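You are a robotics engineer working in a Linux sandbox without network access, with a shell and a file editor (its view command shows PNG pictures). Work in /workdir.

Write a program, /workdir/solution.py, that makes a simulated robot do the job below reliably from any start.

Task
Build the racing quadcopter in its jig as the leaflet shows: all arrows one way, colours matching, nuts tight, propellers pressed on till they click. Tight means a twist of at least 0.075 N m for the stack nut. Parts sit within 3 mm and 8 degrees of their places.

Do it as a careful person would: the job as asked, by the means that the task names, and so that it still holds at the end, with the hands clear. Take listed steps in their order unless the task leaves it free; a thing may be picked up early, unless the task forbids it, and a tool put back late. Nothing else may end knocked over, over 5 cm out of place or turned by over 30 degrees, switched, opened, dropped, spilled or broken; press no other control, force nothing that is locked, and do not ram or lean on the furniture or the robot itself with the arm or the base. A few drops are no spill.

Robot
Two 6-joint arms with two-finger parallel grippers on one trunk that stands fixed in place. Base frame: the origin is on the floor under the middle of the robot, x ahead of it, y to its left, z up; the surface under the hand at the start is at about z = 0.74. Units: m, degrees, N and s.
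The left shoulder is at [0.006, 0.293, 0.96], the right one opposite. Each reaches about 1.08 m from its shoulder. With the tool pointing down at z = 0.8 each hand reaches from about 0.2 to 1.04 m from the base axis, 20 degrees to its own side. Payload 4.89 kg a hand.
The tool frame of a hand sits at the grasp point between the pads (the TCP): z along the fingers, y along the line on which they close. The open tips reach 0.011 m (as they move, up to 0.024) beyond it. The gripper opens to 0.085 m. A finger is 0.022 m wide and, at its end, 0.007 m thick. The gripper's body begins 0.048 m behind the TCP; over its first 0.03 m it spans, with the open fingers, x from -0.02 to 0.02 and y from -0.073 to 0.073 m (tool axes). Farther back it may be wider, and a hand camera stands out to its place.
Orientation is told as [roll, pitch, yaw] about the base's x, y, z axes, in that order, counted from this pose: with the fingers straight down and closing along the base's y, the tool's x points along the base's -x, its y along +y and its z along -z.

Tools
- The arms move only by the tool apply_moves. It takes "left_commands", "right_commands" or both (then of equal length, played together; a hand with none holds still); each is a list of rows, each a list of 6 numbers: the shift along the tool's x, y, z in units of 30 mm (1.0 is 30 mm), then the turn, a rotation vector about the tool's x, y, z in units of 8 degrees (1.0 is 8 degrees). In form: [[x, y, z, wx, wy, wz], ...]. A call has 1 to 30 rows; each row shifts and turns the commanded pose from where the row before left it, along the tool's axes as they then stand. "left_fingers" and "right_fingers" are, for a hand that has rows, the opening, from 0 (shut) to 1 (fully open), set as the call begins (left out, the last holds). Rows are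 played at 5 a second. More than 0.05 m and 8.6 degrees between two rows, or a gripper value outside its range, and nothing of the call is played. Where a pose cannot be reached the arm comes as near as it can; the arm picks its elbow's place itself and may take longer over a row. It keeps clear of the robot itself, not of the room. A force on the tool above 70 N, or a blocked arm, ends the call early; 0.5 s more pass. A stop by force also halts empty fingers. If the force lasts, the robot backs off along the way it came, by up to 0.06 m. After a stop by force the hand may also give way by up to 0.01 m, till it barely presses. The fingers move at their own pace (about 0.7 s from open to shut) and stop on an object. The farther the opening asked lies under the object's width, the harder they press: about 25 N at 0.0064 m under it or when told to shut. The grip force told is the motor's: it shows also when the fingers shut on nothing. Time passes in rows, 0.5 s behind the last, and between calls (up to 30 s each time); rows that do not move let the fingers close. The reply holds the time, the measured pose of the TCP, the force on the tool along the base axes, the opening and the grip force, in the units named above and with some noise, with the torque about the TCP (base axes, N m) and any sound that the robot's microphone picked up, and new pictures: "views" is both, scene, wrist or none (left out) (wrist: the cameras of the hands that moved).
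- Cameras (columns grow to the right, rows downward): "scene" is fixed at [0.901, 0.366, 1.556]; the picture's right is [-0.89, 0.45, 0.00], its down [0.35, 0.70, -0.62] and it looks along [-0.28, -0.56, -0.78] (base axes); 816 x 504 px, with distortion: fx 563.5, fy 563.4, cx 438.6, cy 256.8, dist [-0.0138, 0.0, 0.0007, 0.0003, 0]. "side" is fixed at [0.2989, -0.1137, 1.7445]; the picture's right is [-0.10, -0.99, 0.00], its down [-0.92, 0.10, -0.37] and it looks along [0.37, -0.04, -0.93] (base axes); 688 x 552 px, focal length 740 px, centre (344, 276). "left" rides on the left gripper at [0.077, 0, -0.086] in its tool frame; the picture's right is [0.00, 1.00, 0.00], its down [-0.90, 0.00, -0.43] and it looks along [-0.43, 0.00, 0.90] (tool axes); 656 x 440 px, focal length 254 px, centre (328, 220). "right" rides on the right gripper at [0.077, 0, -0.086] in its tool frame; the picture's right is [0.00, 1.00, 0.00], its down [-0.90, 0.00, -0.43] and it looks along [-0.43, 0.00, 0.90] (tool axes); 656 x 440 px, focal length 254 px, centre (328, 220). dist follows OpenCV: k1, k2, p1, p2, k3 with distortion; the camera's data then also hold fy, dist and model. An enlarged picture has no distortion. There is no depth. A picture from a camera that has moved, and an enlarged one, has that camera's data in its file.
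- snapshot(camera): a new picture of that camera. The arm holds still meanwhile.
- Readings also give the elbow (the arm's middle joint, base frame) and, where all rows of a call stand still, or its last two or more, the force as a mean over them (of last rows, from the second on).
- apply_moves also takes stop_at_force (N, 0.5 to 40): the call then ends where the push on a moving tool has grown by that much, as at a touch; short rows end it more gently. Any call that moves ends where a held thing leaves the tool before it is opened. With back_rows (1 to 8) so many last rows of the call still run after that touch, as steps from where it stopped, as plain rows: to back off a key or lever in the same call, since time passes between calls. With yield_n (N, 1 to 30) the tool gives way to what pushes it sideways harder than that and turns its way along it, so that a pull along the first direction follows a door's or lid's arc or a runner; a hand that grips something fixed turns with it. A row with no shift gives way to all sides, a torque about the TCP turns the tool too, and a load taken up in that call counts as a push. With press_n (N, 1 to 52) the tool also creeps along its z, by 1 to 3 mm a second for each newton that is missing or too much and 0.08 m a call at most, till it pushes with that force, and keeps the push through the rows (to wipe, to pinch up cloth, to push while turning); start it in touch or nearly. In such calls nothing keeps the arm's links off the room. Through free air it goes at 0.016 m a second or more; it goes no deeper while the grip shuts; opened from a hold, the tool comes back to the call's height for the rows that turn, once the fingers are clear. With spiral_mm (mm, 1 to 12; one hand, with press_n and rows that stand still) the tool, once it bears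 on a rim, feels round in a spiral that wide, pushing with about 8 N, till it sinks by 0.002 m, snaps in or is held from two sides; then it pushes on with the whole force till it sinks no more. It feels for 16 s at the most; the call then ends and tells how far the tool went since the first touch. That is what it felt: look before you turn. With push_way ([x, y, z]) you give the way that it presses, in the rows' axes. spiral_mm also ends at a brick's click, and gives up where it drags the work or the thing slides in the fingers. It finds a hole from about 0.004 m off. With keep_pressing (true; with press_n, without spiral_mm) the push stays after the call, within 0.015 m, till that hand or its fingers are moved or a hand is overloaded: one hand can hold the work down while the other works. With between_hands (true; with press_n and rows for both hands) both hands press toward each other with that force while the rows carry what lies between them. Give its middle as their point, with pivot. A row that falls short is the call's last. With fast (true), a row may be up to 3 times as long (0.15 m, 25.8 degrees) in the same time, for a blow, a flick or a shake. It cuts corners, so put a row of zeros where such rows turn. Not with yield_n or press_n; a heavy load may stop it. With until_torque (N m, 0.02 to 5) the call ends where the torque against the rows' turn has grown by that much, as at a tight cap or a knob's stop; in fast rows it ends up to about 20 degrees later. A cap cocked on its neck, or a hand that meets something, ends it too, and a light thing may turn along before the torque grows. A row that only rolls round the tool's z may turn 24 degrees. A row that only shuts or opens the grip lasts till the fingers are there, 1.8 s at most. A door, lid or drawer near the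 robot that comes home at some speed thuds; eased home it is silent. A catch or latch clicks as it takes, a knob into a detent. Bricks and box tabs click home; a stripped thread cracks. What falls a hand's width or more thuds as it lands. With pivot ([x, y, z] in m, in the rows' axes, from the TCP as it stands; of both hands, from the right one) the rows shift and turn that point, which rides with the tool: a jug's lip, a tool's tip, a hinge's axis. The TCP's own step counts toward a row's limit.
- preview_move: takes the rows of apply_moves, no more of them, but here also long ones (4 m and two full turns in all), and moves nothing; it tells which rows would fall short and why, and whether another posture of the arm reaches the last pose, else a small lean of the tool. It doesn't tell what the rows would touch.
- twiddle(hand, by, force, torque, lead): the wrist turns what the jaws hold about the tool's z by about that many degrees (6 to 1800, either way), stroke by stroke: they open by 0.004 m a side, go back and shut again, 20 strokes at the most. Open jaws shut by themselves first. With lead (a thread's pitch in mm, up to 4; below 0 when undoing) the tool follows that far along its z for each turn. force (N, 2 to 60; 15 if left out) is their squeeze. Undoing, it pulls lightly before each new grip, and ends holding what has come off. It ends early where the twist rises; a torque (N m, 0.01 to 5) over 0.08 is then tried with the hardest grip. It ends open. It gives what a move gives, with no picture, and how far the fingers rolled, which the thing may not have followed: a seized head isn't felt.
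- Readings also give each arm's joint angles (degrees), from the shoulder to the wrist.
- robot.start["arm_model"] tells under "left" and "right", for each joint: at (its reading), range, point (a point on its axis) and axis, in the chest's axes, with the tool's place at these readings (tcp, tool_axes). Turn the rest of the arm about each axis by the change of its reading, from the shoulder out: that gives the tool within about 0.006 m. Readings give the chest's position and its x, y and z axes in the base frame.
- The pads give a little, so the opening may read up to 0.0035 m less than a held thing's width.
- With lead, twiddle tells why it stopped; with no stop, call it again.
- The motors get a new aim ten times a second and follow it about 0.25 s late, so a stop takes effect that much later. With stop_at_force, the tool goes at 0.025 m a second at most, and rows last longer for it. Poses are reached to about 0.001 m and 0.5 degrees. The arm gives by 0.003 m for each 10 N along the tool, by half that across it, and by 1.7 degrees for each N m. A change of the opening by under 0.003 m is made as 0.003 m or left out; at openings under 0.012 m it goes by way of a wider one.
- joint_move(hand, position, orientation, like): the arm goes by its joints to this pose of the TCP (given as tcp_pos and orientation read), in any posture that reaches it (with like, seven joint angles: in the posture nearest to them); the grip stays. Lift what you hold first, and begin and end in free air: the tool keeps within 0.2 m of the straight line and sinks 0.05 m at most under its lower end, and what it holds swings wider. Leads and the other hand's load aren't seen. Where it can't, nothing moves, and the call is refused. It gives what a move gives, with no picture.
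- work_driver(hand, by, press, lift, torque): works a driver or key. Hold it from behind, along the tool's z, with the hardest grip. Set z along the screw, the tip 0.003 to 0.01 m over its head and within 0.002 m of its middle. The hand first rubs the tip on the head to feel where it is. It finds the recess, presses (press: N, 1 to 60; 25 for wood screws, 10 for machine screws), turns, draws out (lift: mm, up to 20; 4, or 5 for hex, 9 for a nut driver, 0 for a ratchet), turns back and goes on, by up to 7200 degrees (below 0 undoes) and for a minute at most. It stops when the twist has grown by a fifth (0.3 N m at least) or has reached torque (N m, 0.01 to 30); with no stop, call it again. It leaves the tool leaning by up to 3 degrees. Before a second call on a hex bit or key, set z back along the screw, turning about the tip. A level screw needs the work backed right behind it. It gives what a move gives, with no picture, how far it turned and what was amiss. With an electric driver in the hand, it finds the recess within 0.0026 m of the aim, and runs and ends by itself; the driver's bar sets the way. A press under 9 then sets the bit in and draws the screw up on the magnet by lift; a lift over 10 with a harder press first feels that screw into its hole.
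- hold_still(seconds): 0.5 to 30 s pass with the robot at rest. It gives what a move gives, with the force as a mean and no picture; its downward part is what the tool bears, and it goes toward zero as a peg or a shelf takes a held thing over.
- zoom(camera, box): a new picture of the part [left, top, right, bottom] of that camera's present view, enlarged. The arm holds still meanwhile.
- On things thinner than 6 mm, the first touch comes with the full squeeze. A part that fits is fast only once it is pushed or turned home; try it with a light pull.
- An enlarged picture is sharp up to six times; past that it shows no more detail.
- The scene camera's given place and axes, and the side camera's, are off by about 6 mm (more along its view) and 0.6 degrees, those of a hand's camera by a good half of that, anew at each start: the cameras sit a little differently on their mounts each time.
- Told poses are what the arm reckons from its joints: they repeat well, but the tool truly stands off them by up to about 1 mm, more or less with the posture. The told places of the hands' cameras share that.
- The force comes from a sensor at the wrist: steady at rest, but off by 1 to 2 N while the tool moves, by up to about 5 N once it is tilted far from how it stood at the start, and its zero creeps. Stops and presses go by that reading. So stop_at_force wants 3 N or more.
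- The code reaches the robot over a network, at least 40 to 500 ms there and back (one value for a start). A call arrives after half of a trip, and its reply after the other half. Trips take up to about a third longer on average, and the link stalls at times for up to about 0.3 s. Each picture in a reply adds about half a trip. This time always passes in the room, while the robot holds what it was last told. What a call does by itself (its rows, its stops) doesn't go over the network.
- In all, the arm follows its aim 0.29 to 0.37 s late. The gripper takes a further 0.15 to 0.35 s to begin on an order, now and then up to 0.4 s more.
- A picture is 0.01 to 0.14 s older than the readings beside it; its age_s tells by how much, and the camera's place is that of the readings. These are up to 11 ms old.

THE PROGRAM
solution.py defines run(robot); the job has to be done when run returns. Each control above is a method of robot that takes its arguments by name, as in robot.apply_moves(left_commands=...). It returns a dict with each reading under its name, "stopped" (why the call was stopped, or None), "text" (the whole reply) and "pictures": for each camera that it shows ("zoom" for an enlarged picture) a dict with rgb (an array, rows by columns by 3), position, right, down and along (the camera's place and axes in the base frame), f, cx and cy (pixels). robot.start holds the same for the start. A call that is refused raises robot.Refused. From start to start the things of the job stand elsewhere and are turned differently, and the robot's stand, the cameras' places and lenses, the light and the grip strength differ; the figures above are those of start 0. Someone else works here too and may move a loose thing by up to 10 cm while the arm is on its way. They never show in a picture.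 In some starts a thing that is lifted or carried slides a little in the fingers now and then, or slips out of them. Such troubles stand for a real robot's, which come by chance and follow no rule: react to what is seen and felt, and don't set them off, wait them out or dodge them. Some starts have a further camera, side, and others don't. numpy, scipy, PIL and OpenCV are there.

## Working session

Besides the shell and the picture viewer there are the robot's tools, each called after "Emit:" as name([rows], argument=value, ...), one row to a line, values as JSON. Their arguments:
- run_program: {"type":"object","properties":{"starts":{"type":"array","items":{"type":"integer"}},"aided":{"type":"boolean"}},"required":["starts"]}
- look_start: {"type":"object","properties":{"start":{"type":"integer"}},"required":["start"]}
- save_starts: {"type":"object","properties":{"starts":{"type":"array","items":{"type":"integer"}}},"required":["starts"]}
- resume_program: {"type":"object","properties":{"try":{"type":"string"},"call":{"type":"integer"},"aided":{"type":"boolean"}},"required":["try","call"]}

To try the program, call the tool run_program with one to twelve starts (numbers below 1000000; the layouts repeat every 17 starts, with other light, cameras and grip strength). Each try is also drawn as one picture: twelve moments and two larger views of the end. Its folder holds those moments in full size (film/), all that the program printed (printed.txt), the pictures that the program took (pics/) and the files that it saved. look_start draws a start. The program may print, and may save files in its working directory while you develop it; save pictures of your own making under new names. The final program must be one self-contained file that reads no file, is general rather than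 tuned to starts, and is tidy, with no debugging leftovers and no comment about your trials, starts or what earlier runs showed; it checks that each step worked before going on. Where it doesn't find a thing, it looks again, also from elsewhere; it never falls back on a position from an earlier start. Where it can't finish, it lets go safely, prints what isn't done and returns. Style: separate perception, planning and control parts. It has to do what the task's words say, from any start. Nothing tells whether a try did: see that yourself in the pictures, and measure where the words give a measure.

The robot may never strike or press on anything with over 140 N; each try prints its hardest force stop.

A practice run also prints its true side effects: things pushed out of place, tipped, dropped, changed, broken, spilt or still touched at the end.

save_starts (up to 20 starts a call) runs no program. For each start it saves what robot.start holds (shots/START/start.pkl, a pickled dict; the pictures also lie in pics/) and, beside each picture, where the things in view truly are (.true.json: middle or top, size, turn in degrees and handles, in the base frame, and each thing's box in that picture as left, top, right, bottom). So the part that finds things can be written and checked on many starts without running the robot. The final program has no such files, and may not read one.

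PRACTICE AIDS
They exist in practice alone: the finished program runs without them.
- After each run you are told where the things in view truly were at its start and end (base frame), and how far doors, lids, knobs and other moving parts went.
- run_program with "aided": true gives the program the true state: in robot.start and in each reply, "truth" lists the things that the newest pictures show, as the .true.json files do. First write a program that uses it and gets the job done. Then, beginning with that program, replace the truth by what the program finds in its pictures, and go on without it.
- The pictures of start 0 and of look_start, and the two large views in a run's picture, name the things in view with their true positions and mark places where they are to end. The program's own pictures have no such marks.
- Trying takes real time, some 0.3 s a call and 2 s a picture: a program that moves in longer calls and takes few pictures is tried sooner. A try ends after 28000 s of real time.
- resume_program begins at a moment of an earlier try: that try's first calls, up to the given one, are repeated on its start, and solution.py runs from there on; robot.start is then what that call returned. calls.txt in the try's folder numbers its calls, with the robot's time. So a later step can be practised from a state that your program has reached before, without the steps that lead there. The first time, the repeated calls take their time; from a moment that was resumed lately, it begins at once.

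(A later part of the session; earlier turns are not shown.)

```bash
cd /workdir && wc -l src/*.py && cat src/00_head.py src/10_geometry.py src/15_robot.py
```

```text
    16 src/00_head.py
    71 src/10_geometry.py
   127 src/15_robot.py
    94 src/20_outline.py
   305 src/25_parts.py
   156 src/30_edges.py
    47 src/35_measure.py
   147 src/40_search.py
   192 src/45_room.py
   203 src/47_stray.py
   170 src/50_plan.py
    96 src/55_plan_stray.py
   147 src/60_hand.py
   150 src/70_scout.py
   130 src/75_rescue.py
   314 src/80_build.py
  2365 total
"""Builds the racing quadcopter in its jig, step by step as the leaflet shows.

The hand cameras are calibrated on the jig and survey the table. The right hand fits every
part; a part that it cannot take as it lies is first moved to a free spot by either hand.
Parts are found by fitting their outlines to the edges in the pictures.
"""
import contextlib
import copy
import itertools
import math
from collections import namedtuple
from functools import cached_property, lru_cache

import cv2
import numpy as np
from scipy.spatial.transform import Rotation
# ======================================================================================
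# Geometry: poses are 4 x 4 matrices, lengths are in mm and angles in degrees
# ======================================================================================

def pose(x=0.0, y=0.0, z=0.0, yaw=0.0):
    c, s = math.cos(math.radians(yaw)), math.sin(math.radians(yaw))
    return np.array([[c, -s, 0, x], [s, c, 0, y], [0, 0, 1, z], [0, 0, 0, 1.0]])


def nudge(step):
    """The pose of a shift (first three numbers) and a rotation vector (last three)."""
    result = np.eye(4)
    result[:3, :3] = cv2.Rodrigues(np.radians(np.asarray(step[3:], float)))[0]
    result[:3, 3] = step[:3]
    return result


def leaning(angle):
    return nudge([0.0, 0.0, 0.0, 0.0, angle, 0.0])


def step_of(frame):
    """The inverse of nudge."""
    turn = Rotation.from_matrix(frame[:3, :3]).as_rotvec(degrees=True)
    return np.concatenate([frame[:3, 3], turn])


def inverse(frame):
    result = np.eye(4)
    result[:3, :3] = frame[:3, :3].T
    result[:3, 3] = -frame[:3, :3].T @ frame[:3, 3]
    return result


def apply(frame, points):
    return np.asarray(points, float) @ frame[:3, :3].T + frame[:3, 3]


def yaw_of(frame):
    return math.degrees(math.atan2(frame[1, 0] - frame[0, 1], frame[0, 0] + frame[1, 1]))


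def tilt_of(frame):
    return math.degrees(math.acos(np.clip(frame[2, 2], -1, 1)))


def wrap(angle):
    return (angle + 180.0) % 360.0 - 180.0


def raised(frame, height):
    return pose(z=height) @ frame


def levelled(frame, z):
    return pose(frame[0, 3], frame[1, 3], z, yaw_of(frame))


def apart(a, b):
    """The level distance between two poses."""
    return float(np.hypot(*(a[:2, 3] - b[:2, 3])))


def unit(vectors):
    return vectors / np.maximum(np.linalg.norm(vectors, axis=-1, keepdims=True), 1e-9)


def spiral(count):
    """Points spread evenly over a level disc of radius one, from its middle outward."""
    turns, radii = 2.4 * np.arange(count), np.sqrt(np.linspace(0.0, 1.0, count))
    return np.stack([radii * np.cos(turns), radii * np.sin(turns), np.zeros(count)], 1)
# ======================================================================================
# The robot's shape
# ======================================================================================

FULL_OPENING = 85.0
MOST_ROWS = 30
ROW_UNITS = np.array([-1 / 30, 1 / 30, -1 / 30, -1 / 8, 1 / 8, -1 / 8])
PICTURE_SIZE = np.array([656, 440])
FOCAL_LENGTH = 253.8
CAMERA = np.array([[0.0, 0.9026, 0.4305, -76.75], [1.0, 0.0, 0.0, 0.0],
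                   [0.0, 0.4305, -0.9026, 86.4], [0.0, 0.0, 0.0, 1.0]])


def tip_depth(opening):
    """How far the finger tips reach beyond the grasp point."""
    return math.sqrt(57.15 ** 2 - (opening / 2 - 5.0) ** 2) - 32.4


def box(x0, x1, y0, y1, z0, z1):
    low, high = np.array([x0, y0, z0], float), np.array([x1, y1, z1], float)
    return (low + high) / 2, np.abs(high - low) / 2


def placed_boxes(frame, boxes):
    return [(frame @ pose(*middle), half) for middle, half in boxes]


def finger_boxes(opening, grow=0.0):
    """Boxes round the fingers and their links, in the hand's axes."""
    inner, tip = opening / 2, -tip_depth(opening)
    boxes = []
    for sign in (1, -1):
        boxes += [box(-11, 11, sign * inner, sign * (inner + 6.6), tip, tip + 38),
                  box(-8, 8, sign * (inner + 6), sign * (inner + 13), tip + 6, tip + 38),
                  box(-14, 14, sign * inner, sign * (inner + 32), tip + 39, tip + 62),
                  box(-20, 20, sign * min(inner, 8), sign * max(inner + 32, 66), tip + 62, 100)]
    return [(middle, half + grow) for middle, half in boxes]


def skin(boxes, gap):
    """Points on the faces of boxes, at most gap apart."""
    points = []
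    for middle, half in boxes:
        steps = [np.linspace(-1, 1, math.ceil(2 * size / gap) + 1) for size in half]
        grid = np.stack(np.meshgrid(*steps), -1).reshape(-1, 3)
        points.append(middle + half * grid[np.abs(grid).max(1) == 1])
    return np.concatenate(points)


@lru_cache(maxsize=None)
def hand_skin(opening):
    """Points all over a hand and its camera, in the hand's axes."""
    fingers = finger_boxes(opening)
    body = [box(-38, 56, -43, 43, 76, 160), box(-104, -38, -17, 17, 78, 140)]
    return np.concatenate([skin(fingers[0::4] + fingers[1::4], 4.5), skin(fingers[2::4], 7.0),
                           skin(fingers[3::4] + body, 17.0)])


class Arm:
    """What an arm can reach, from the robot's own arm model."""

    ROLL_RANGE = 165.0
    OVERHANG = 50.0             # of the forearm, beyond the first wrist joint
    GIRTH = 48.0 * unit(skin([box(-1, 1, -1, 1, -1, 1)], 1.0))

    def __init__(self, model, chest):
        points = 1000.0 * (np.array(model["point"]) + chest)
        across = np.array(model["axis"][1])
        tcp = 1000.0 * (np.array(model["tcp"]) + chest)

        def in_plane(vector):
            return float(np.linalg.norm(vector - (vector @ across) * across))

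        self.base = points[0]
        self.offset = float((points[6] - points[0]) @ across)
        self.upper, self.fore = in_plane(points[3] - points[1]), in_plane(points[4] - points[3])
        self.wrist = in_plane(points[6] - points[5]) / math.sqrt(2.0)
        self.tool = self.wrist + float(np.linalg.norm(tcp - points[6]))

    def heading(self, frame):
        """The way that the arm's plane points while the hand is at frame."""
        x, y, _ = frame[:3, 3] + self.tool * frame[:3, 2] - self.base
        aside = math.asin(np.clip(self.offset / math.hypot(x, y), -1, 1))
        return math.degrees(math.atan2(y, x) - aside)

    def roll(self, frame):
        return wrap(yaw_of(frame) - self.heading(frame))

    def wrist_joints(self, frame):
        """The arm's plane, and in its axes the two joints between the hand and the forearm."""
        plane = pose(*self.base, self.heading(frame))
        hand = inverse(plane) @ frame
        outer = hand[:3, 3] + self.tool * hand[:3, 2]
        return plane, outer, outer - self.wrist * unit(np.cross([0.0, 1.0, 0.0], hand[:3, 2]))

    def spare(self, frame):
        """How much farther the arm could stretch at this pose; below zero it is out of reach."""
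        stretch = math.hypot(*self.wrist_joints(frame)[2][::2])
        return min(self.upper + self.fore - 6.0 - stretch, stretch - 135.0)

    def links(self, frame):
        """Points round the wrist and the forearm while the hand is at frame."""
        plane, outer, inner = self.wrist_joints(frame)
        stretch = math.hypot(inner[0], inner[2])
        bend = (self.upper ** 2 + stretch ** 2 - self.fore ** 2) / (2 * self.upper * stretch)
        rise = math.atan2(inner[2], inner[0]) + math.acos(np.clip(bend, -1, 1))
        elbow = self.upper * np.array([math.cos(rise), 0.0, math.sin(rise)])
        heel = inner * [1, 0, 1]
        joints = [apply(inverse(plane) @ frame, [0, 0, 160.0]), outer, inner + 20.0 * unit(inner - outer),
                  heel + self.OVERHANG * unit(heel - elbow), elbow]
        spine = np.concatenate([np.linspace(a, b, 5) for a, b in zip(joints, joints[1:])])
        return apply(plane, (spine[:, None] + self.GIRTH).reshape(-1, 3))

    def reaches(self, frame, spare=0.0):
        return self.spare(frame) > spare and abs(self.roll(frame)) < self.ROLL_RANGE

    def path(self, start, goal, stride):
        """Poses from start to goal, with the wrist rolling the way that its joint allows."""
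        def parts(frame):
            lean = frame @ pose(yaw=-yaw_of(frame))
            return np.append(step_of(lean), self.heading(frame) + self.roll(frame))

        a, b = parts(start), parts(goal)
        turn = np.linalg.norm(b[3:6] - a[3:6]) + abs(b[6] - a[6])
        count = max(1, math.ceil(np.linalg.norm(b[:3] - a[:3]) / stride), math.ceil(turn / 8.0))
        between = [a + (b - a) * (index + 1) / count for index in range(count)]
        return [nudge(values[:6]) @ pose(yaw=values[6]) for values in between]
```

```bash
cd /workdir && cat src/80_build.py
```

```text
# ======================================================================================
# Control: taking the parts and fitting them
# ======================================================================================

SURE_SHARE = 0.7            # of an outline that has to meet edges for a part to count as seen
NUT_TORQUE, NUT_PITCH, NUT_TRAVEL = 0.1, 0.8, 4.6
PRESS_FORCE = 26.0


class Builder:
    """Fills the seats one after the other."""

    def __init__(self, link):
        self.link = link
        self.scout = Scout(link)
        self.rescuer = Rescuer(self.scout)
        self.room, self.hand = self.scout.room, self.scout.right
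        self.seats = leaflet_seats()
        self.fitted = []

    def build(self):
        self.scout.begin([seat.kind for seat in self.seats])
        self.rescuer.remember()
        self.clear_way()
        for seat in self.seats:
            thing = self.fill(seat)
            thing.frame, thing.fixed = levelled(thing.frame, self.place(seat)[2, 3]), True
            self.room.things.append(thing)
            self.fitted.append(thing)
            self.rescuer.remember()

    def withdraw(self):
        """Puts down whatever a hand still holds, and takes both hands clear."""
        for hand in (self.hand, self.scout.left):
            with contextlib.suppress(Trouble, Slip):
                if hand.load:
                    self.rescuer.put_back(hand)
            with contextlib.suppress(Trouble, Slip):
                if hand.load:
                    hand.lower(raised(hand.aim, self.room.table - hand.aim[2, 3]), 4.0)
                    self.let_go(hand, hand.load.thing)
                self.scout.park(hand)

    def carrier(self, seat):
        return self.scout.jig if seat.carrier is None else self.fitted[seat.carrier]

    def place(self, seat):
        return self.carrier(seat).frame @ seat.frame

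    def fill(self, seat):
        """Fits a part to the seat, and returns it."""
        needs_fastening = seat.kind is NUT or seat.kind in PROPELLER.values()
        for _ in range(14):
            done = slipped = False
            try:
                turn = self.fetch(seat)
                if turn is None:
                    continue
                thing = self.hand.load.thing
                done = self.put_on(seat, turn)
                if done and self.sits(thing, seat):
                    return thing
                if self.hand.load:
                    self.rescuer.put_back(self.hand)
            except Slip as slip:
                thing, slipped = slip.args[0], True
                note("SLIP", thing.kind.name, thing.frame)
            may_sit = thing.kind is seat.kind and (done or not needs_fastening)
            thing = self.rescuer.recover(thing.kind, thing.middle, not slipped,
                                         self.place(seat) if may_sit else None)
            if thing:
                return thing
        raise Trouble(f"a {seat.kind.name} could not be fitted")

    def candidates(self, kind):
        """The loose parts of a kind, the nearest first; doubtful ones only where there are no others."""
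        if not self.room.loose(kind):
            self.room.update(self.scout.survey(70.0))
        if not self.room.loose(kind):
            self.rescuer.recover(kind, self.scout.jig.middle)
        things = self.room.loose(kind)
        return sorted((thing for thing in things if thing.merit >= min(SURE_MERIT, things[0].merit)),
                      key=lambda thing: apart(thing.frame, self.scout.jig.frame))

    def fetch(self, seat):
        """Takes a part for the seat, and tells the turn at which to put it on.

        Tells None where it first had to look again or to move a part within reach."""
        things, place = self.candidates(seat.kind), self.place(seat)
        for thing in things:
            grasp = plan_fitting(self.room, self.hand.arm, thing, thing.frame, place)
            if grasp:
                return grasp.turn if self.take(self.scout.use(self.hand), thing, grasp.frame) else None
        if not any(self.shift(thing, self.room, place) for thing in things):
            self.room.things.remove(things[0])
            carefully = self.rescuer.stand_up(things[0], [])
            self.rescuer.recover(seat.kind, things[0].middle, carefully)
        return None

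    def shift(self, thing, later, place):
        """Moves a part to where it can be taken in the room as it will be. Tells whether it tried."""
        hands = {hand.arm: hand for hand in (self.hand, self.scout.left)}
        plan = plan_shift(later, self.hand.arm, thing, any_grasps(self.room, list(hands), thing), place)
        if plan:
            hand = self.scout.use(hands[plan.arm])
            note("SHIFT", thing.kind.name, f"{hand.side} {f6(thing.frame)} {f6(plan.frame)} {f6(plan.spot)}")
            if self.take(hand, thing, plan.frame):
                self.put_down(hand, plan.spot)
        return plan is not None

    def clear_way(self):
        """Moves those parts away from the jig that the parts before them would shut in."""
        model = finished_model(self.seats, self.scout.jig)
        for thing in [thing for thing in self.room.things if not thing.fixed]:
            last = max(index for index, seat in enumerate(self.seats) if seat.kind is thing.kind)
            later = self.room.together_with(model[:last])
            if apart(thing.frame, self.scout.jig.frame) < 220.0 and thing in self.room.things \
                    and thing.merit > SURE_MERIT and not any_grasps(later, [self.hand.arm], thing):
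                try:
                    self.shift(thing, later, model[last].frame)
                except Slip:
                    self.rescuer.recover(thing.kind, thing.middle)

    def find_again(self, thing):
        """Deals with a loose part that was not as it had been seen."""
        if thing.merit < SURE_MERIT:
            self.room.dismiss(thing)
        else:
            self.room.things.remove(thing)
            self.rescuer.recover(thing.kind, thing.middle, carefully=True)

    def confirm(self, hand, thing):
        """Measures a loose part from close by. Tells whether it stands as it was taken to."""
        kind = thing.kind
        view = hand.look(thing.extent(12.0))
        fit = refine([view], kind.outline, thing.frame, [5, 5, 0.05, 0, 0, 5 if kind.symmetry else 0],
                     (7.0, 5.0, 3.0, *FINE_REACHES), about=pose(kind.grip.x))
        note("CONFIRM", kind.name, inverse(thing.frame) @ fit.frame, fit)
        if fit.share < SURE_SHARE or not (kind is SLEEVE or is_upright(view, kind, fit.frame)):
            return False
        thing.frame, thing.merit = fit.frame, 1.0
        thing.tint = (thing.tint + paint_of(view, kind, fit.frame)) / 2
        for twins in (MOTOR_ARM.values(), PROPELLER.values()):
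            if kind in twins:
                thing.kind = min(twins, key=lambda twin: paint_error(thing.tint, twin.colour))
        return True

    def take(self, hand, thing, grasp):
        """Closes the fingers on a loose part. Tells whether they hold it."""
        kind, grip = thing.kind, thing.kind.grip
        hand.travel(raised(thing.frame @ grasp, 55.0), grip.width + GRASP_GAP)
        if self.confirm(hand, thing):
            if thing.kind is not kind:
                return False
            goal = thing.frame @ grasp
            hand.move(raised(goal, 22.0 if kind is BOTTOM_PLATE else core_of(kind)[0].top + 4.0), stride=20.0)
            hand.lower(goal, 5.0)
            if hand.pose[2, 3] < goal[2, 3] + 2.0:
                hand.set_fingers(0.0)
                if -4.5 < hand.width - grip.width < 2.0:
                    self.room.things.remove(thing)
                    held = inverse(hand.pose) @ thing.frame
                    hand.load = Load(thing, pose(y=-apply(held, [grip.x, 0.0, 0.0])[1]) @ held, grip.width)
                    self.measure_grasp(hand)
                    return True
                hand.set_fingers(grip.width + GRASP_GAP)
            hand.move(raised(hand.aim, 55.0))
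        self.find_again(thing)
        return False

    def measure_grasp(self, hand):
        """Measures where the fingers have pushed a part that still stands on the table."""
        thing, frame, _ = hand.load
        kind, view = thing.kind, hand.look(thing.extent(5.0))
        fit = refine([view], kind.outline, view.hand @ frame, [1.5, 1.5, 0.05, 0, 0, 2 if kind.symmetry else 0],
                     FINE_REACHES, about=pose(kind.grip.x))
        note("GRASP", kind.name, inverse(view.hand @ frame) @ fit.frame, fit)
        if fit.share > 0.5:
            hand.load = hand.load._replace(frame=inverse(view.hand) @ fit.frame)

    def measure_load(self, view):
        """Measures how the part has slid in the fingers. Tells whether it is fit to be put on."""
        hand, (thing, frame, _) = self.hand, self.hand.load
        kind = thing.kind
        pads = inverse(frame) @ pose(z=5.0 - tip_depth(kind.grip.width))

        def fitted(drop, pivot, spread):
            start = view.hand @ frame @ pads @ pose(z=-drop) @ leaning(pivot) @ inverse(pads)
            return refine([view], kind.outline, start, spread, (5.0, 3.0, *FINE_REACHES), about=pads)

        fit = fitted(0.0, 0.0, [0.3, 0.3, 4, 1, 2, 1] if kind.symmetry else [0.3, 0.3, 4, 0, 0, 0])
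        if fit.share < 0.8:
            spread = [2, 0.5, 3, 2, 4, 2] if kind.symmetry else [1.5, 0.3, 3, 0, 0, 0]
            other = best_of(fitted(drop, pivot, spread) for drop in (0.0, 6.0)
                            for pivot in ((0, -6, 6, -12, 12) if kind.symmetry else (0,)))
            fit = other if other.share > fit.share + 0.08 else fit
        note("HELD", kind.name, inverse(view.hand @ frame) @ fit.frame, fit)
        if fit.share > 0.6:
            hand.load = hand.load._replace(frame=inverse(view.hand) @ fit.frame)
        return fit.share > 0.6 and tilt_of(hand.load.frame) < DROOP

    def measure_carrier(self, view, seat):
        """Measures the thing that carries the seat. A motor arm may have swung a little."""
        carrier, (thing, frame, _) = self.carrier(seat), self.hand.load
        blinds = self.room.blinds(carrier) + blinds_of(thing.kind, view.hand @ frame)
        swings = (0.0, -1.3, 1.3, -2.6, 2.6) if seat.carrier else (0.0,)
        fit = best_of(refine([view], carrier.kind.outline, carrier.frame @ pose(20.0, yaw=swing) @ pose(-20.0),
                             [1, 1, 0.3, 0, 0, 0.7], FINE_REACHES, blinds, pose(*seat.frame[:3, 3]))
                      for swing in swings)
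        note("TARGET", carrier.kind.name, inverse(carrier.frame @ seat.frame) @ fit.frame @ seat.frame, fit)
        if fit.share > 0.5:
            carrier.frame = fit.frame

    def let_go(self, hand, thing):
        """Opens the fingers and lifts them off the part."""
        if hand.load:
            thing.frame, hand.load = hand.pose @ hand.load.frame, None
        hand.set_fingers(max(hand.width, thing.kind.grip.width + RELEASE_GAP))
        hand.move(raised(hand.aim, 55.0), stride=15.0)

    def put_down(self, hand, spot):
        thing, goal = hand.load.thing, spot @ inverse(hand.load.frame)
        hand.travel(raised(goal, 16.0))
        hand.lower(raised(goal, -3.0), 4.0)
        self.let_go(hand, thing)
        thing.frame = levelled(thing.frame, self.room.table)
        self.room.things.append(thing)

    def surroundings(self, seat):
        """Points that a picture should take in for the seat's carrier to be measured."""
        if seat.carrier == 0:
            return apply(self.carrier(seat).frame, [(x, y, z) for x, y in SCREWS for z in (35.0, 56.0)])
        if seat.carrier is None:
            return apply(self.place(seat), [(60.0 * a, 35.0 * b, 0.0) for a, b in CORNERS])
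        return apply(self.place(seat), [(20.0 * a, 20.0 * b, 0.0) for a, b in CORNERS])

    def put_on(self, seat, turn):
        """Brings the part in the hand onto its seat, makes it fast and lets go. Tells whether it did."""
        hand, kind, thing = self.hand, seat.kind, self.hand.load.thing

        def goal():
            return self.place(seat) @ pose(yaw=turn) @ inverse(hand.load.frame)

        for attempt in range(4):
            hover = raised(goal(), seat.entry + max(14.0, 0.22 * kind.reach))
            if attempt:
                hand.move(raised(hand.aim, hover[2, 3] - hand.aim[2, 3]), stride=8.0)
            else:
                hand.travel(hover)
            held = extent_of(kind, hand.pose @ hand.load.frame, 2.0)
            view = hand.look(np.concatenate([held, self.surroundings(seat)]))
            if not self.measure_load(view):
                return False
            self.measure_carrier(view, seat)
            hole = (28.3, 0.0, 0.0) if kind in MOTOR_ARM.values() else (0.0, 0.0, 0.0)
            hand.settle(raised(goal(), seat.entry + 3.0), apply(hand.load.frame, hole))
            hand.lower(raised(goal(), -3.0), 4.0 if kind is NUT else 8.0)
            note("DEPTH", kind.name, inverse(goal()) @ hand.pose)
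            if hand.pose[2, 3] - goal()[2, 3] < (NUT_TRAVEL + 1.0 if kind is NUT else 2.5):
                fast = self.tighten(self.place(seat)) if kind is NUT \
                    else kind not in PROPELLER.values() or self.press_home()
                self.let_go(hand, thing)
                return fast
        return False

    def tighten(self, place):
        """Screws the nut in the hand down. Tells whether it got tight."""
        hand = self.hand
        hand.load.thing.frame, hand.load = place, None
        for _ in range(6):
            reply = self.link.call("twiddle", hand=hand.side, by=720, force=15, torque=NUT_TORQUE,
                                   lead=NUT_PITCH)
            hand.aim = hand.pose
            if "torque" in (reply["stopped"] or ""):
                return True
            hand.move(pose(*place[:2, 3], hand.aim[2, 3], yaw_of(hand.aim)))
        return False

    def press_home(self):
        """Presses the propeller on, at need again with shut fingers. Tells whether it clicked."""
        hand, thing = self.hand, self.hand.load.thing
        thing.frame, hand.load = hand.pose @ hand.load.frame, None
        if hand.press(PRESS_FORCE):
            return True
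        self.let_go(hand, thing)
        top = apply(thing.frame, [0.0, 0.0, core_of(thing.kind)[0].top + tip_depth(0.0)])
        touch = pose(*top, yaw_of(hand.aim))
        hand.move(raised(touch, 8.0), opening=0.0, stride=8.0)
        hand.lower(raised(touch, -4.0), 4.0)
        clicked = hand.press(PRESS_FORCE + 6.0)
        hand.move(raised(hand.aim, 10.0))
        return clicked

    def sits(self, thing, seat):
        """Whether the picture shows the part on its seat."""
        kind, place = seat.kind, self.place(seat)
        if kind.symmetry == 180:
            place = place @ pose(yaw=180 * round(yaw_of(inverse(place) @ thing.frame) / 180))
        view = self.hand.look(np.concatenate([extent_of(kind, place, 6.0), self.surroundings(seat)]))
        spread = [1, 1, 2, 1, 1, 1.5] if kind.symmetry else [0.3, 0.3, 3, 0, 0, 0]
        fit = refine([view], kind.outline, place, spread, (3.0, *FINE_REACHES), about=pose(kind.grip.x))
        note("SEAT", kind.name, inverse(place) @ fit.frame, fit)
        thing.frame = fit.frame
        return fit.share > 0.5 and np.abs(step_of(inverse(place) @ fit.frame)).max() < 2.5


def run(robot):
    builder = Builder(Link(robot))
    try:
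        builder.build()
    except Trouble as trouble:
        left = ", ".join(seat.kind.name for seat in builder.seats[len(builder.fitted):])
        print(f"Stopped, because {trouble}. Not fitted: {left or 'nothing'}.")
    builder.withdraw()
```

```bash
cd /workdir && cat src/60_hand.py src/70_scout.py
```

```text
# ======================================================================================
# Control: moving a hand and taking its pictures
# ======================================================================================

class Trouble(Exception):
    """The job cannot go on."""


class Slip(Exception):
    """A part has left the fingers."""


DROOP = 7.0         # how far a part is allowed to turn between the pads on its way

# A part in the fingers, its pose in the hand's axes, and its width between the pads.
Load = namedtuple("Load", "thing frame width")


class Link:
    """The robot and its latest readings."""

    def __init__(self, robot):
        self.robot = robot
        self.readings = dict(robot.start)

    def call(self, name, **arguments):
        try:
            reply = getattr(self.robot, name)(**arguments)
        except self.robot.Refused as refusal:
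            raise Trouble(f"{name} was refused: {refusal}") from refusal
        self.readings.update(reply)
        return reply


class Hand:
    """One hand. Its pose has z up along the fingers and its camera on the side of -x."""

    def __init__(self, link, side, room):
        self.link, self.side, self.room = link, side, room
        self.arm = Arm(link.readings["arm_model"][side], link.readings["chest position"])
        self.aim = self.pose
        self.load = None
        self.correction = np.eye(4)
        self.table_tint = None

    def reading(self, name):
        return self.link.readings[f"{self.side}_{name}"]

    @property
    def pose(self):
        result = pose(*(1000.0 * np.asarray(self.reading("tcp_pos"))))
        result[:3, :3] = Rotation.from_euler("xyz", self.reading("orientation"), True).as_matrix()
        return result

    @property
    def width(self):
        return 1000.0 * self.reading("grip_width")

    def play(self, steps, opening=None, **options):
        """Plays steps, given in the hand's axes, as one call."""
        options[f"{self.side}_commands"] = [(step * ROW_UNITS).tolist() for step in steps]
        if opening is not None:
            options[f"{self.side}_fingers"] = float(np.clip(opening / FULL_OPENING, 0.0, 1.0))
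        reply = self.link.call("apply_moves", **options)
        for step in steps:
            self.aim = self.aim @ nudge(step)
        error = step_of(inverse(self.aim) @ self.pose)
        self.aim = self.aim @ nudge(error if reply["stopped"] or np.abs(error).max() > 1.5 else error / 2)
        self.check_load(reply)
        return reply

    def check_load(self, reply):
        if self.load and (self.width < 0.5 * self.load.width
                          or "left the tool" in (reply["stopped"] or "")):
            thing, frame, width = self.load
            thing.frame, self.load = self.pose @ frame, None
            self.set_fingers(width + RELEASE_GAP)
            self.move(raised(self.aim, 60.0))
            raise Slip(thing)

    def move(self, *goals, opening=None, stride=40.0, **options):
        """Goes through the goals in straight lines. Returns why it was stopped, or None."""
        steps, last = [], self.aim
        for goal in goals:
            for point in self.arm.path(last, goal, stride):
                steps.append(step_of(inverse(last) @ point))
                last = point
        for first in range(0, len(steps), MOST_ROWS):
            reply = self.play(steps[first:first + MOST_ROWS], opening, **options)
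            opening = None
            if reply["stopped"]:
                return reply["stopped"]
        return None

    def travel(self, goal, opening=None):
        """Rises, crosses over whatever is in the way, and sinks to the goal."""
        points = hand_skin(round(max(self.width, opening or 0.0)))
        if self.load:
            held = self.load.thing.kind.surface[0][:700]
            points = np.concatenate([points, *(apply(leaning(angle) @ self.load.frame, held)
                                               for angle in (-DROOP, DROOP))])
        way = route(self.room, self.arm, self.aim, goal, points)
        if way[0][2, 3] > self.aim[2, 3] + 3.0:
            self.move(way[0], stride=20.0)
        stopped = self.move(*way[1:], opening=opening)
        if not stopped and way[-1][2, 3] > goal[2, 3] + 0.5:
            stopped = self.move(goal, stride=20.0)
        if stopped:
            raise Trouble(f"the {self.side} arm was stopped on its way: {stopped}")

    def settle(self, goal, point):
        """Comes down to the goal until a point, given in the hand's axes, is well over its place."""
        for attempt in range(4):
            self.move(*([raised(goal, 4.0)] if attempt else []), goal, stride=10.0)
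            if np.hypot(*(apply(self.pose, point) - apply(goal, point))[:2]) < 0.45:
                return

    def lower(self, goal, force):
        """Sinks to the goal unless it meets that much force first. Tells whether it did."""
        return bool(self.move(goal, stride=4.0, stop_at_force=force))

    def press(self, force):
        """Pushes down with that force and eases off again. Tells whether something clicked."""
        reply = self.play([np.zeros(6)] * 8, press_n=force)
        self.play([np.array([0.0, 0.0, 0.3 * force, 0.0, 0.0, 0.0])])
        self.aim = self.pose
        return "heard" in reply["text"]

    def set_fingers(self, opening):
        self.play([np.zeros(6)] * 4, opening)

    def look(self, points=None):
        """A picture, enlarged as far as still shows all the points."""
        width, height = PICTURE_SIZE
        box = [0.0, 0.0, float(width), float(height)]
        if points is not None:
            seen = apply(inverse(self.pose @ CAMERA @ self.correction), points)
            pixels = FOCAL_LENGTH * seen[:, :2] / np.maximum(seen[:, 2:], 10.0) + PICTURE_SIZE / 2
            low, high = np.clip([pixels.min(0), pixels.max(0)], 0, PICTURE_SIZE)
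            half = PICTURE_SIZE / 2 * np.clip(((high - low) / PICTURE_SIZE).max(), 1 / 6, 1)
            middle = np.clip((low + high) / 2, half, PICTURE_SIZE - half)
            box = [float(edge) for edge in (*(middle - half), *(middle + half))]
        if box[2] - box[0] > 0.95 * width:
            picture = self.link.call("snapshot", camera=self.side)["pictures"][self.side]
        else:
            picture = self.link.call("zoom", camera=self.side, box=box)["pictures"]["zoom"]
        return View(picture, self.pose[:3, 3], self.correction, self.width, self.table_tint)
# ======================================================================================
# Control: getting to know the table
# ======================================================================================

NOMINAL_TABLE = 740.0
TILE_ROWS, TILE_COLUMNS = (400.0, 600.0, 800.0, 1000.0), (-620.0, -300.0, 20.0, 320.0)
TILE_HALF, TILE_HEIGHT = (145.0, 215.0), 420.0
WATCH_OFFSETS = ((50.0, 160.0, 280.0), (-170.0, 0.0, 280.0), (50.0, -160.0, 280.0))


class Scout:
    """Looks over the table with both hands, one at a time, and keeps the room up to date."""

    def __init__(self, link):
        self.room = Room(NOMINAL_TABLE)
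        self.right, self.left = (Hand(link, side, self.room) for side in ("right", "left"))
        self.jig = None

    def rest_pose(self, hand):
        return pose(400.0, hand.arm.base[1], self.room.table + 360.0)

    def park(self, hand):
        if np.linalg.norm(hand.aim[:3, 3] - self.rest_pose(hand)[:3, 3]) > 10.0:
            hand.travel(self.rest_pose(hand), FULL_OPENING)

    def use(self, hand):
        """Makes room for a hand by parking the other."""
        self.park(self.left if hand is self.right else self.right)
        return hand

    def begin(self, kinds):
        for hand in (self.left, self.right):
            hand.move(raised(hand.aim, max(0.0, self.rest_pose(hand)[2, 3] - hand.aim[2, 3])))
        wide = self.map_relief(self.use(self.right), 560.0, -330.0)
        self.find_jig()
        self.feel_height()
        self.calibrate_camera(self.right, wide)
        views = self.tile_views(self.right, 0.0)
        self.calibrate_camera(self.left, self.map_relief(self.use(self.left), 620.0, 200.0))
        self.take_stock(views + self.tile_views(self.left, 0.0), kinds)

    def take_stock(self, views, kinds):
        """Finds the parts that are needed. Whatever else lies on the table is clutter."""
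        room = self.room
        room.update(views)
        if any(sum(thing.merit > SURE_MERIT for thing in room.loose(kind)) < kinds.count(kind)
               for kind in kinds):
            room.update(views + self.survey(70.0))
        for kind in PARTS:
            note("STOCK", kind.name, [round(thing.merit, 2) for thing in room.loose(kind)])
            for thing in room.loose(kind)[kinds.count(kind):]:
                if thing.merit < SURE_MERIT:
                    room.dismiss(thing)
        room.clutter |= cv2.dilate(np.uint8(room.strange | ~room.seen | (room.tall > 0)), disc(3)) > 0

    def map_relief(self, hand, x, y):
        """Looks for tall things and walls round a point. Returns the wide pictures that it took."""
        table = self.room.table
        frame = eye_pose((x, y, table + 450.0), (x + 340.0, y, table + 120.0), 0.0)
        views = []
        for aside in (-20.0, 20.0):
            hand.move(frame @ pose(y=aside), opening=FULL_OPENING)
            views.append(hand.look())
        hand.move(eye_pose((x, y, table + TILE_HEIGHT), (x, y, table), 0.0))
        views.append(hand.look())
        hand.table_tint = commonest_tint([hand.look(self.tile(x, y, 250.0, 300.0))])
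        for view in views:
            view.table_tint = hand.table_tint
        self.room.set_relief(hand.side, views)
        return views

    def tile(self, x, y, half_x, half_y):
        return [(x + i * half_x, y + j * half_y, self.room.table) for i, j in CORNERS]

    def look_down(self, hand, x, y, half, height):
        hand.travel(viewpoint(self.room, hand.arm, (x, y, self.room.table), (0.0, 0.0, height)),
                    FULL_OPENING)
        return hand.look(self.tile(x, y, *half))

    def find_jig(self):
        for x, y in ((650, -200), (650, -400), (650, 0), (500, -200), (800, -200), (500, -400), (500, 0)):
            view = self.look_down(self.right, x, y, (220.0, 300.0), 450.0)
            found = search(view, [JIG], self.room.table, bare_table(view))
            self.jig = max(found, key=lambda thing: thing.merit, default=None)
            if self.jig and self.jig.merit > 0.8:
                self.jig.fixed = True
                self.room.things.append(self.jig)
                return
        raise Trouble("the jig was not found")

    def feel_height(self):
        """Touches the jig's bed, which tells how high the table stands in the arm's reckoning."""
        hand, reach = self.right, JIG_BED + tip_depth(0.0)
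        touch = pose(*self.jig.frame[:3, 3]) @ pose(z=reach)
        hand.travel(raised(touch, 25.0), 0.0)
        if not hand.lower(raised(touch, -20.0), 4.0):
            raise Trouble("the jig's bed was not felt")
        self.room.table = hand.pose[2, 3] - reach
        self.jig.frame = levelled(self.jig.frame, self.room.table)

    def calibrate_camera(self, hand, wide):
        """Finds where the hand's camera truly sits, and maps its wide pictures anew with that."""
        middle, heading = raised(self.jig.frame, 15.0)[:3, 3], hand.arm.heading(self.jig.frame)
        views = []
        for yaw, lean in ((-140, 0), (-70, -20), (0, 15), (70, -20), (140, 0)):
            frames = (pose(*middle, heading) @ leaning(-back) @ pose(yaw=yaw) @ leaning(share * lean)
                      @ pose(17.0, 0.0, height)
                      for back in (0, 12, 24, 36) for height in (155.0, 200.0) for share in (1.0, 0.4))
            frame = next((frame for frame in frames if is_open(self.room, hand.arm, frame)), None)
            if frame is not None:
                hand.travel(frame, FULL_OPENING)
                views.append(hand.look(self.jig.extent()))
        correction, jig_frame, share = calibrate(views, self.jig.frame)
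        note("CALIB", hand.side, f"{len(views)} {share:.2f} {np.round(step_of(correction), 2).tolist()} {f6(jig_frame)}")
        if len(views) < 3 or share < 0.7:
            raise Trouble(f"the {hand.side} camera could not be calibrated on the jig")
        hand.correction = correction
        for view in wide:
            view.frame = view.hand @ CAMERA @ correction
        self.room.set_relief(hand.side, wide)
        note("WALLS", hand.side, sorted({(round(math.degrees(math.atan2(a[1], a[0]))), round(o)) for a, o in self.room.walls}))
        if hand is self.right:
            self.jig.frame = jig_frame

    def tile_views(self, hand, shift):
        """Pictures of that half of the table which is on the hand's side."""
        views = []
        for index, y in enumerate(TILE_COLUMNS[:2] if hand is self.right else TILE_COLUMNS[2:]):
            for x in TILE_ROWS[::-1] if index else TILE_ROWS:
                middle = np.array([[x - shift, y - 1.5 * shift]])
                if self.room.wall_gap(middle) > -60.0:
                    views.append(self.look_down(hand, *middle[0], TILE_HALF, TILE_HEIGHT))
        return views

    def survey(self, shift):
        return [view for hand in (self.left, self.right) for view in self.tile_views(self.use(hand), shift)]

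    def watch(self, point, half):
        """Three pictures, from three sides, of what lies within half of a point on the table."""
        hand, views = self.use(self.right), []
        middle = np.array([point[0], point[1], self.room.table + 20.0])
        for offset in WATCH_OFFSETS:
            hand.travel(viewpoint(self.room, hand.arm, middle, offset), FULL_OPENING)
            views.append(hand.look(middle + [(half * a, half * b, 0.0) for a, b in CORNERS]))
        return views

    def look_around(self, point):
        """Pictures of what lies within two hands' breadth or so of a point."""
        hand = self.use(self.right)
        return [self.look_down(hand, point[0] + ahead, point[1], TILE_HALF, 360.0) for ahead in (-70.0, 70.0)]
```

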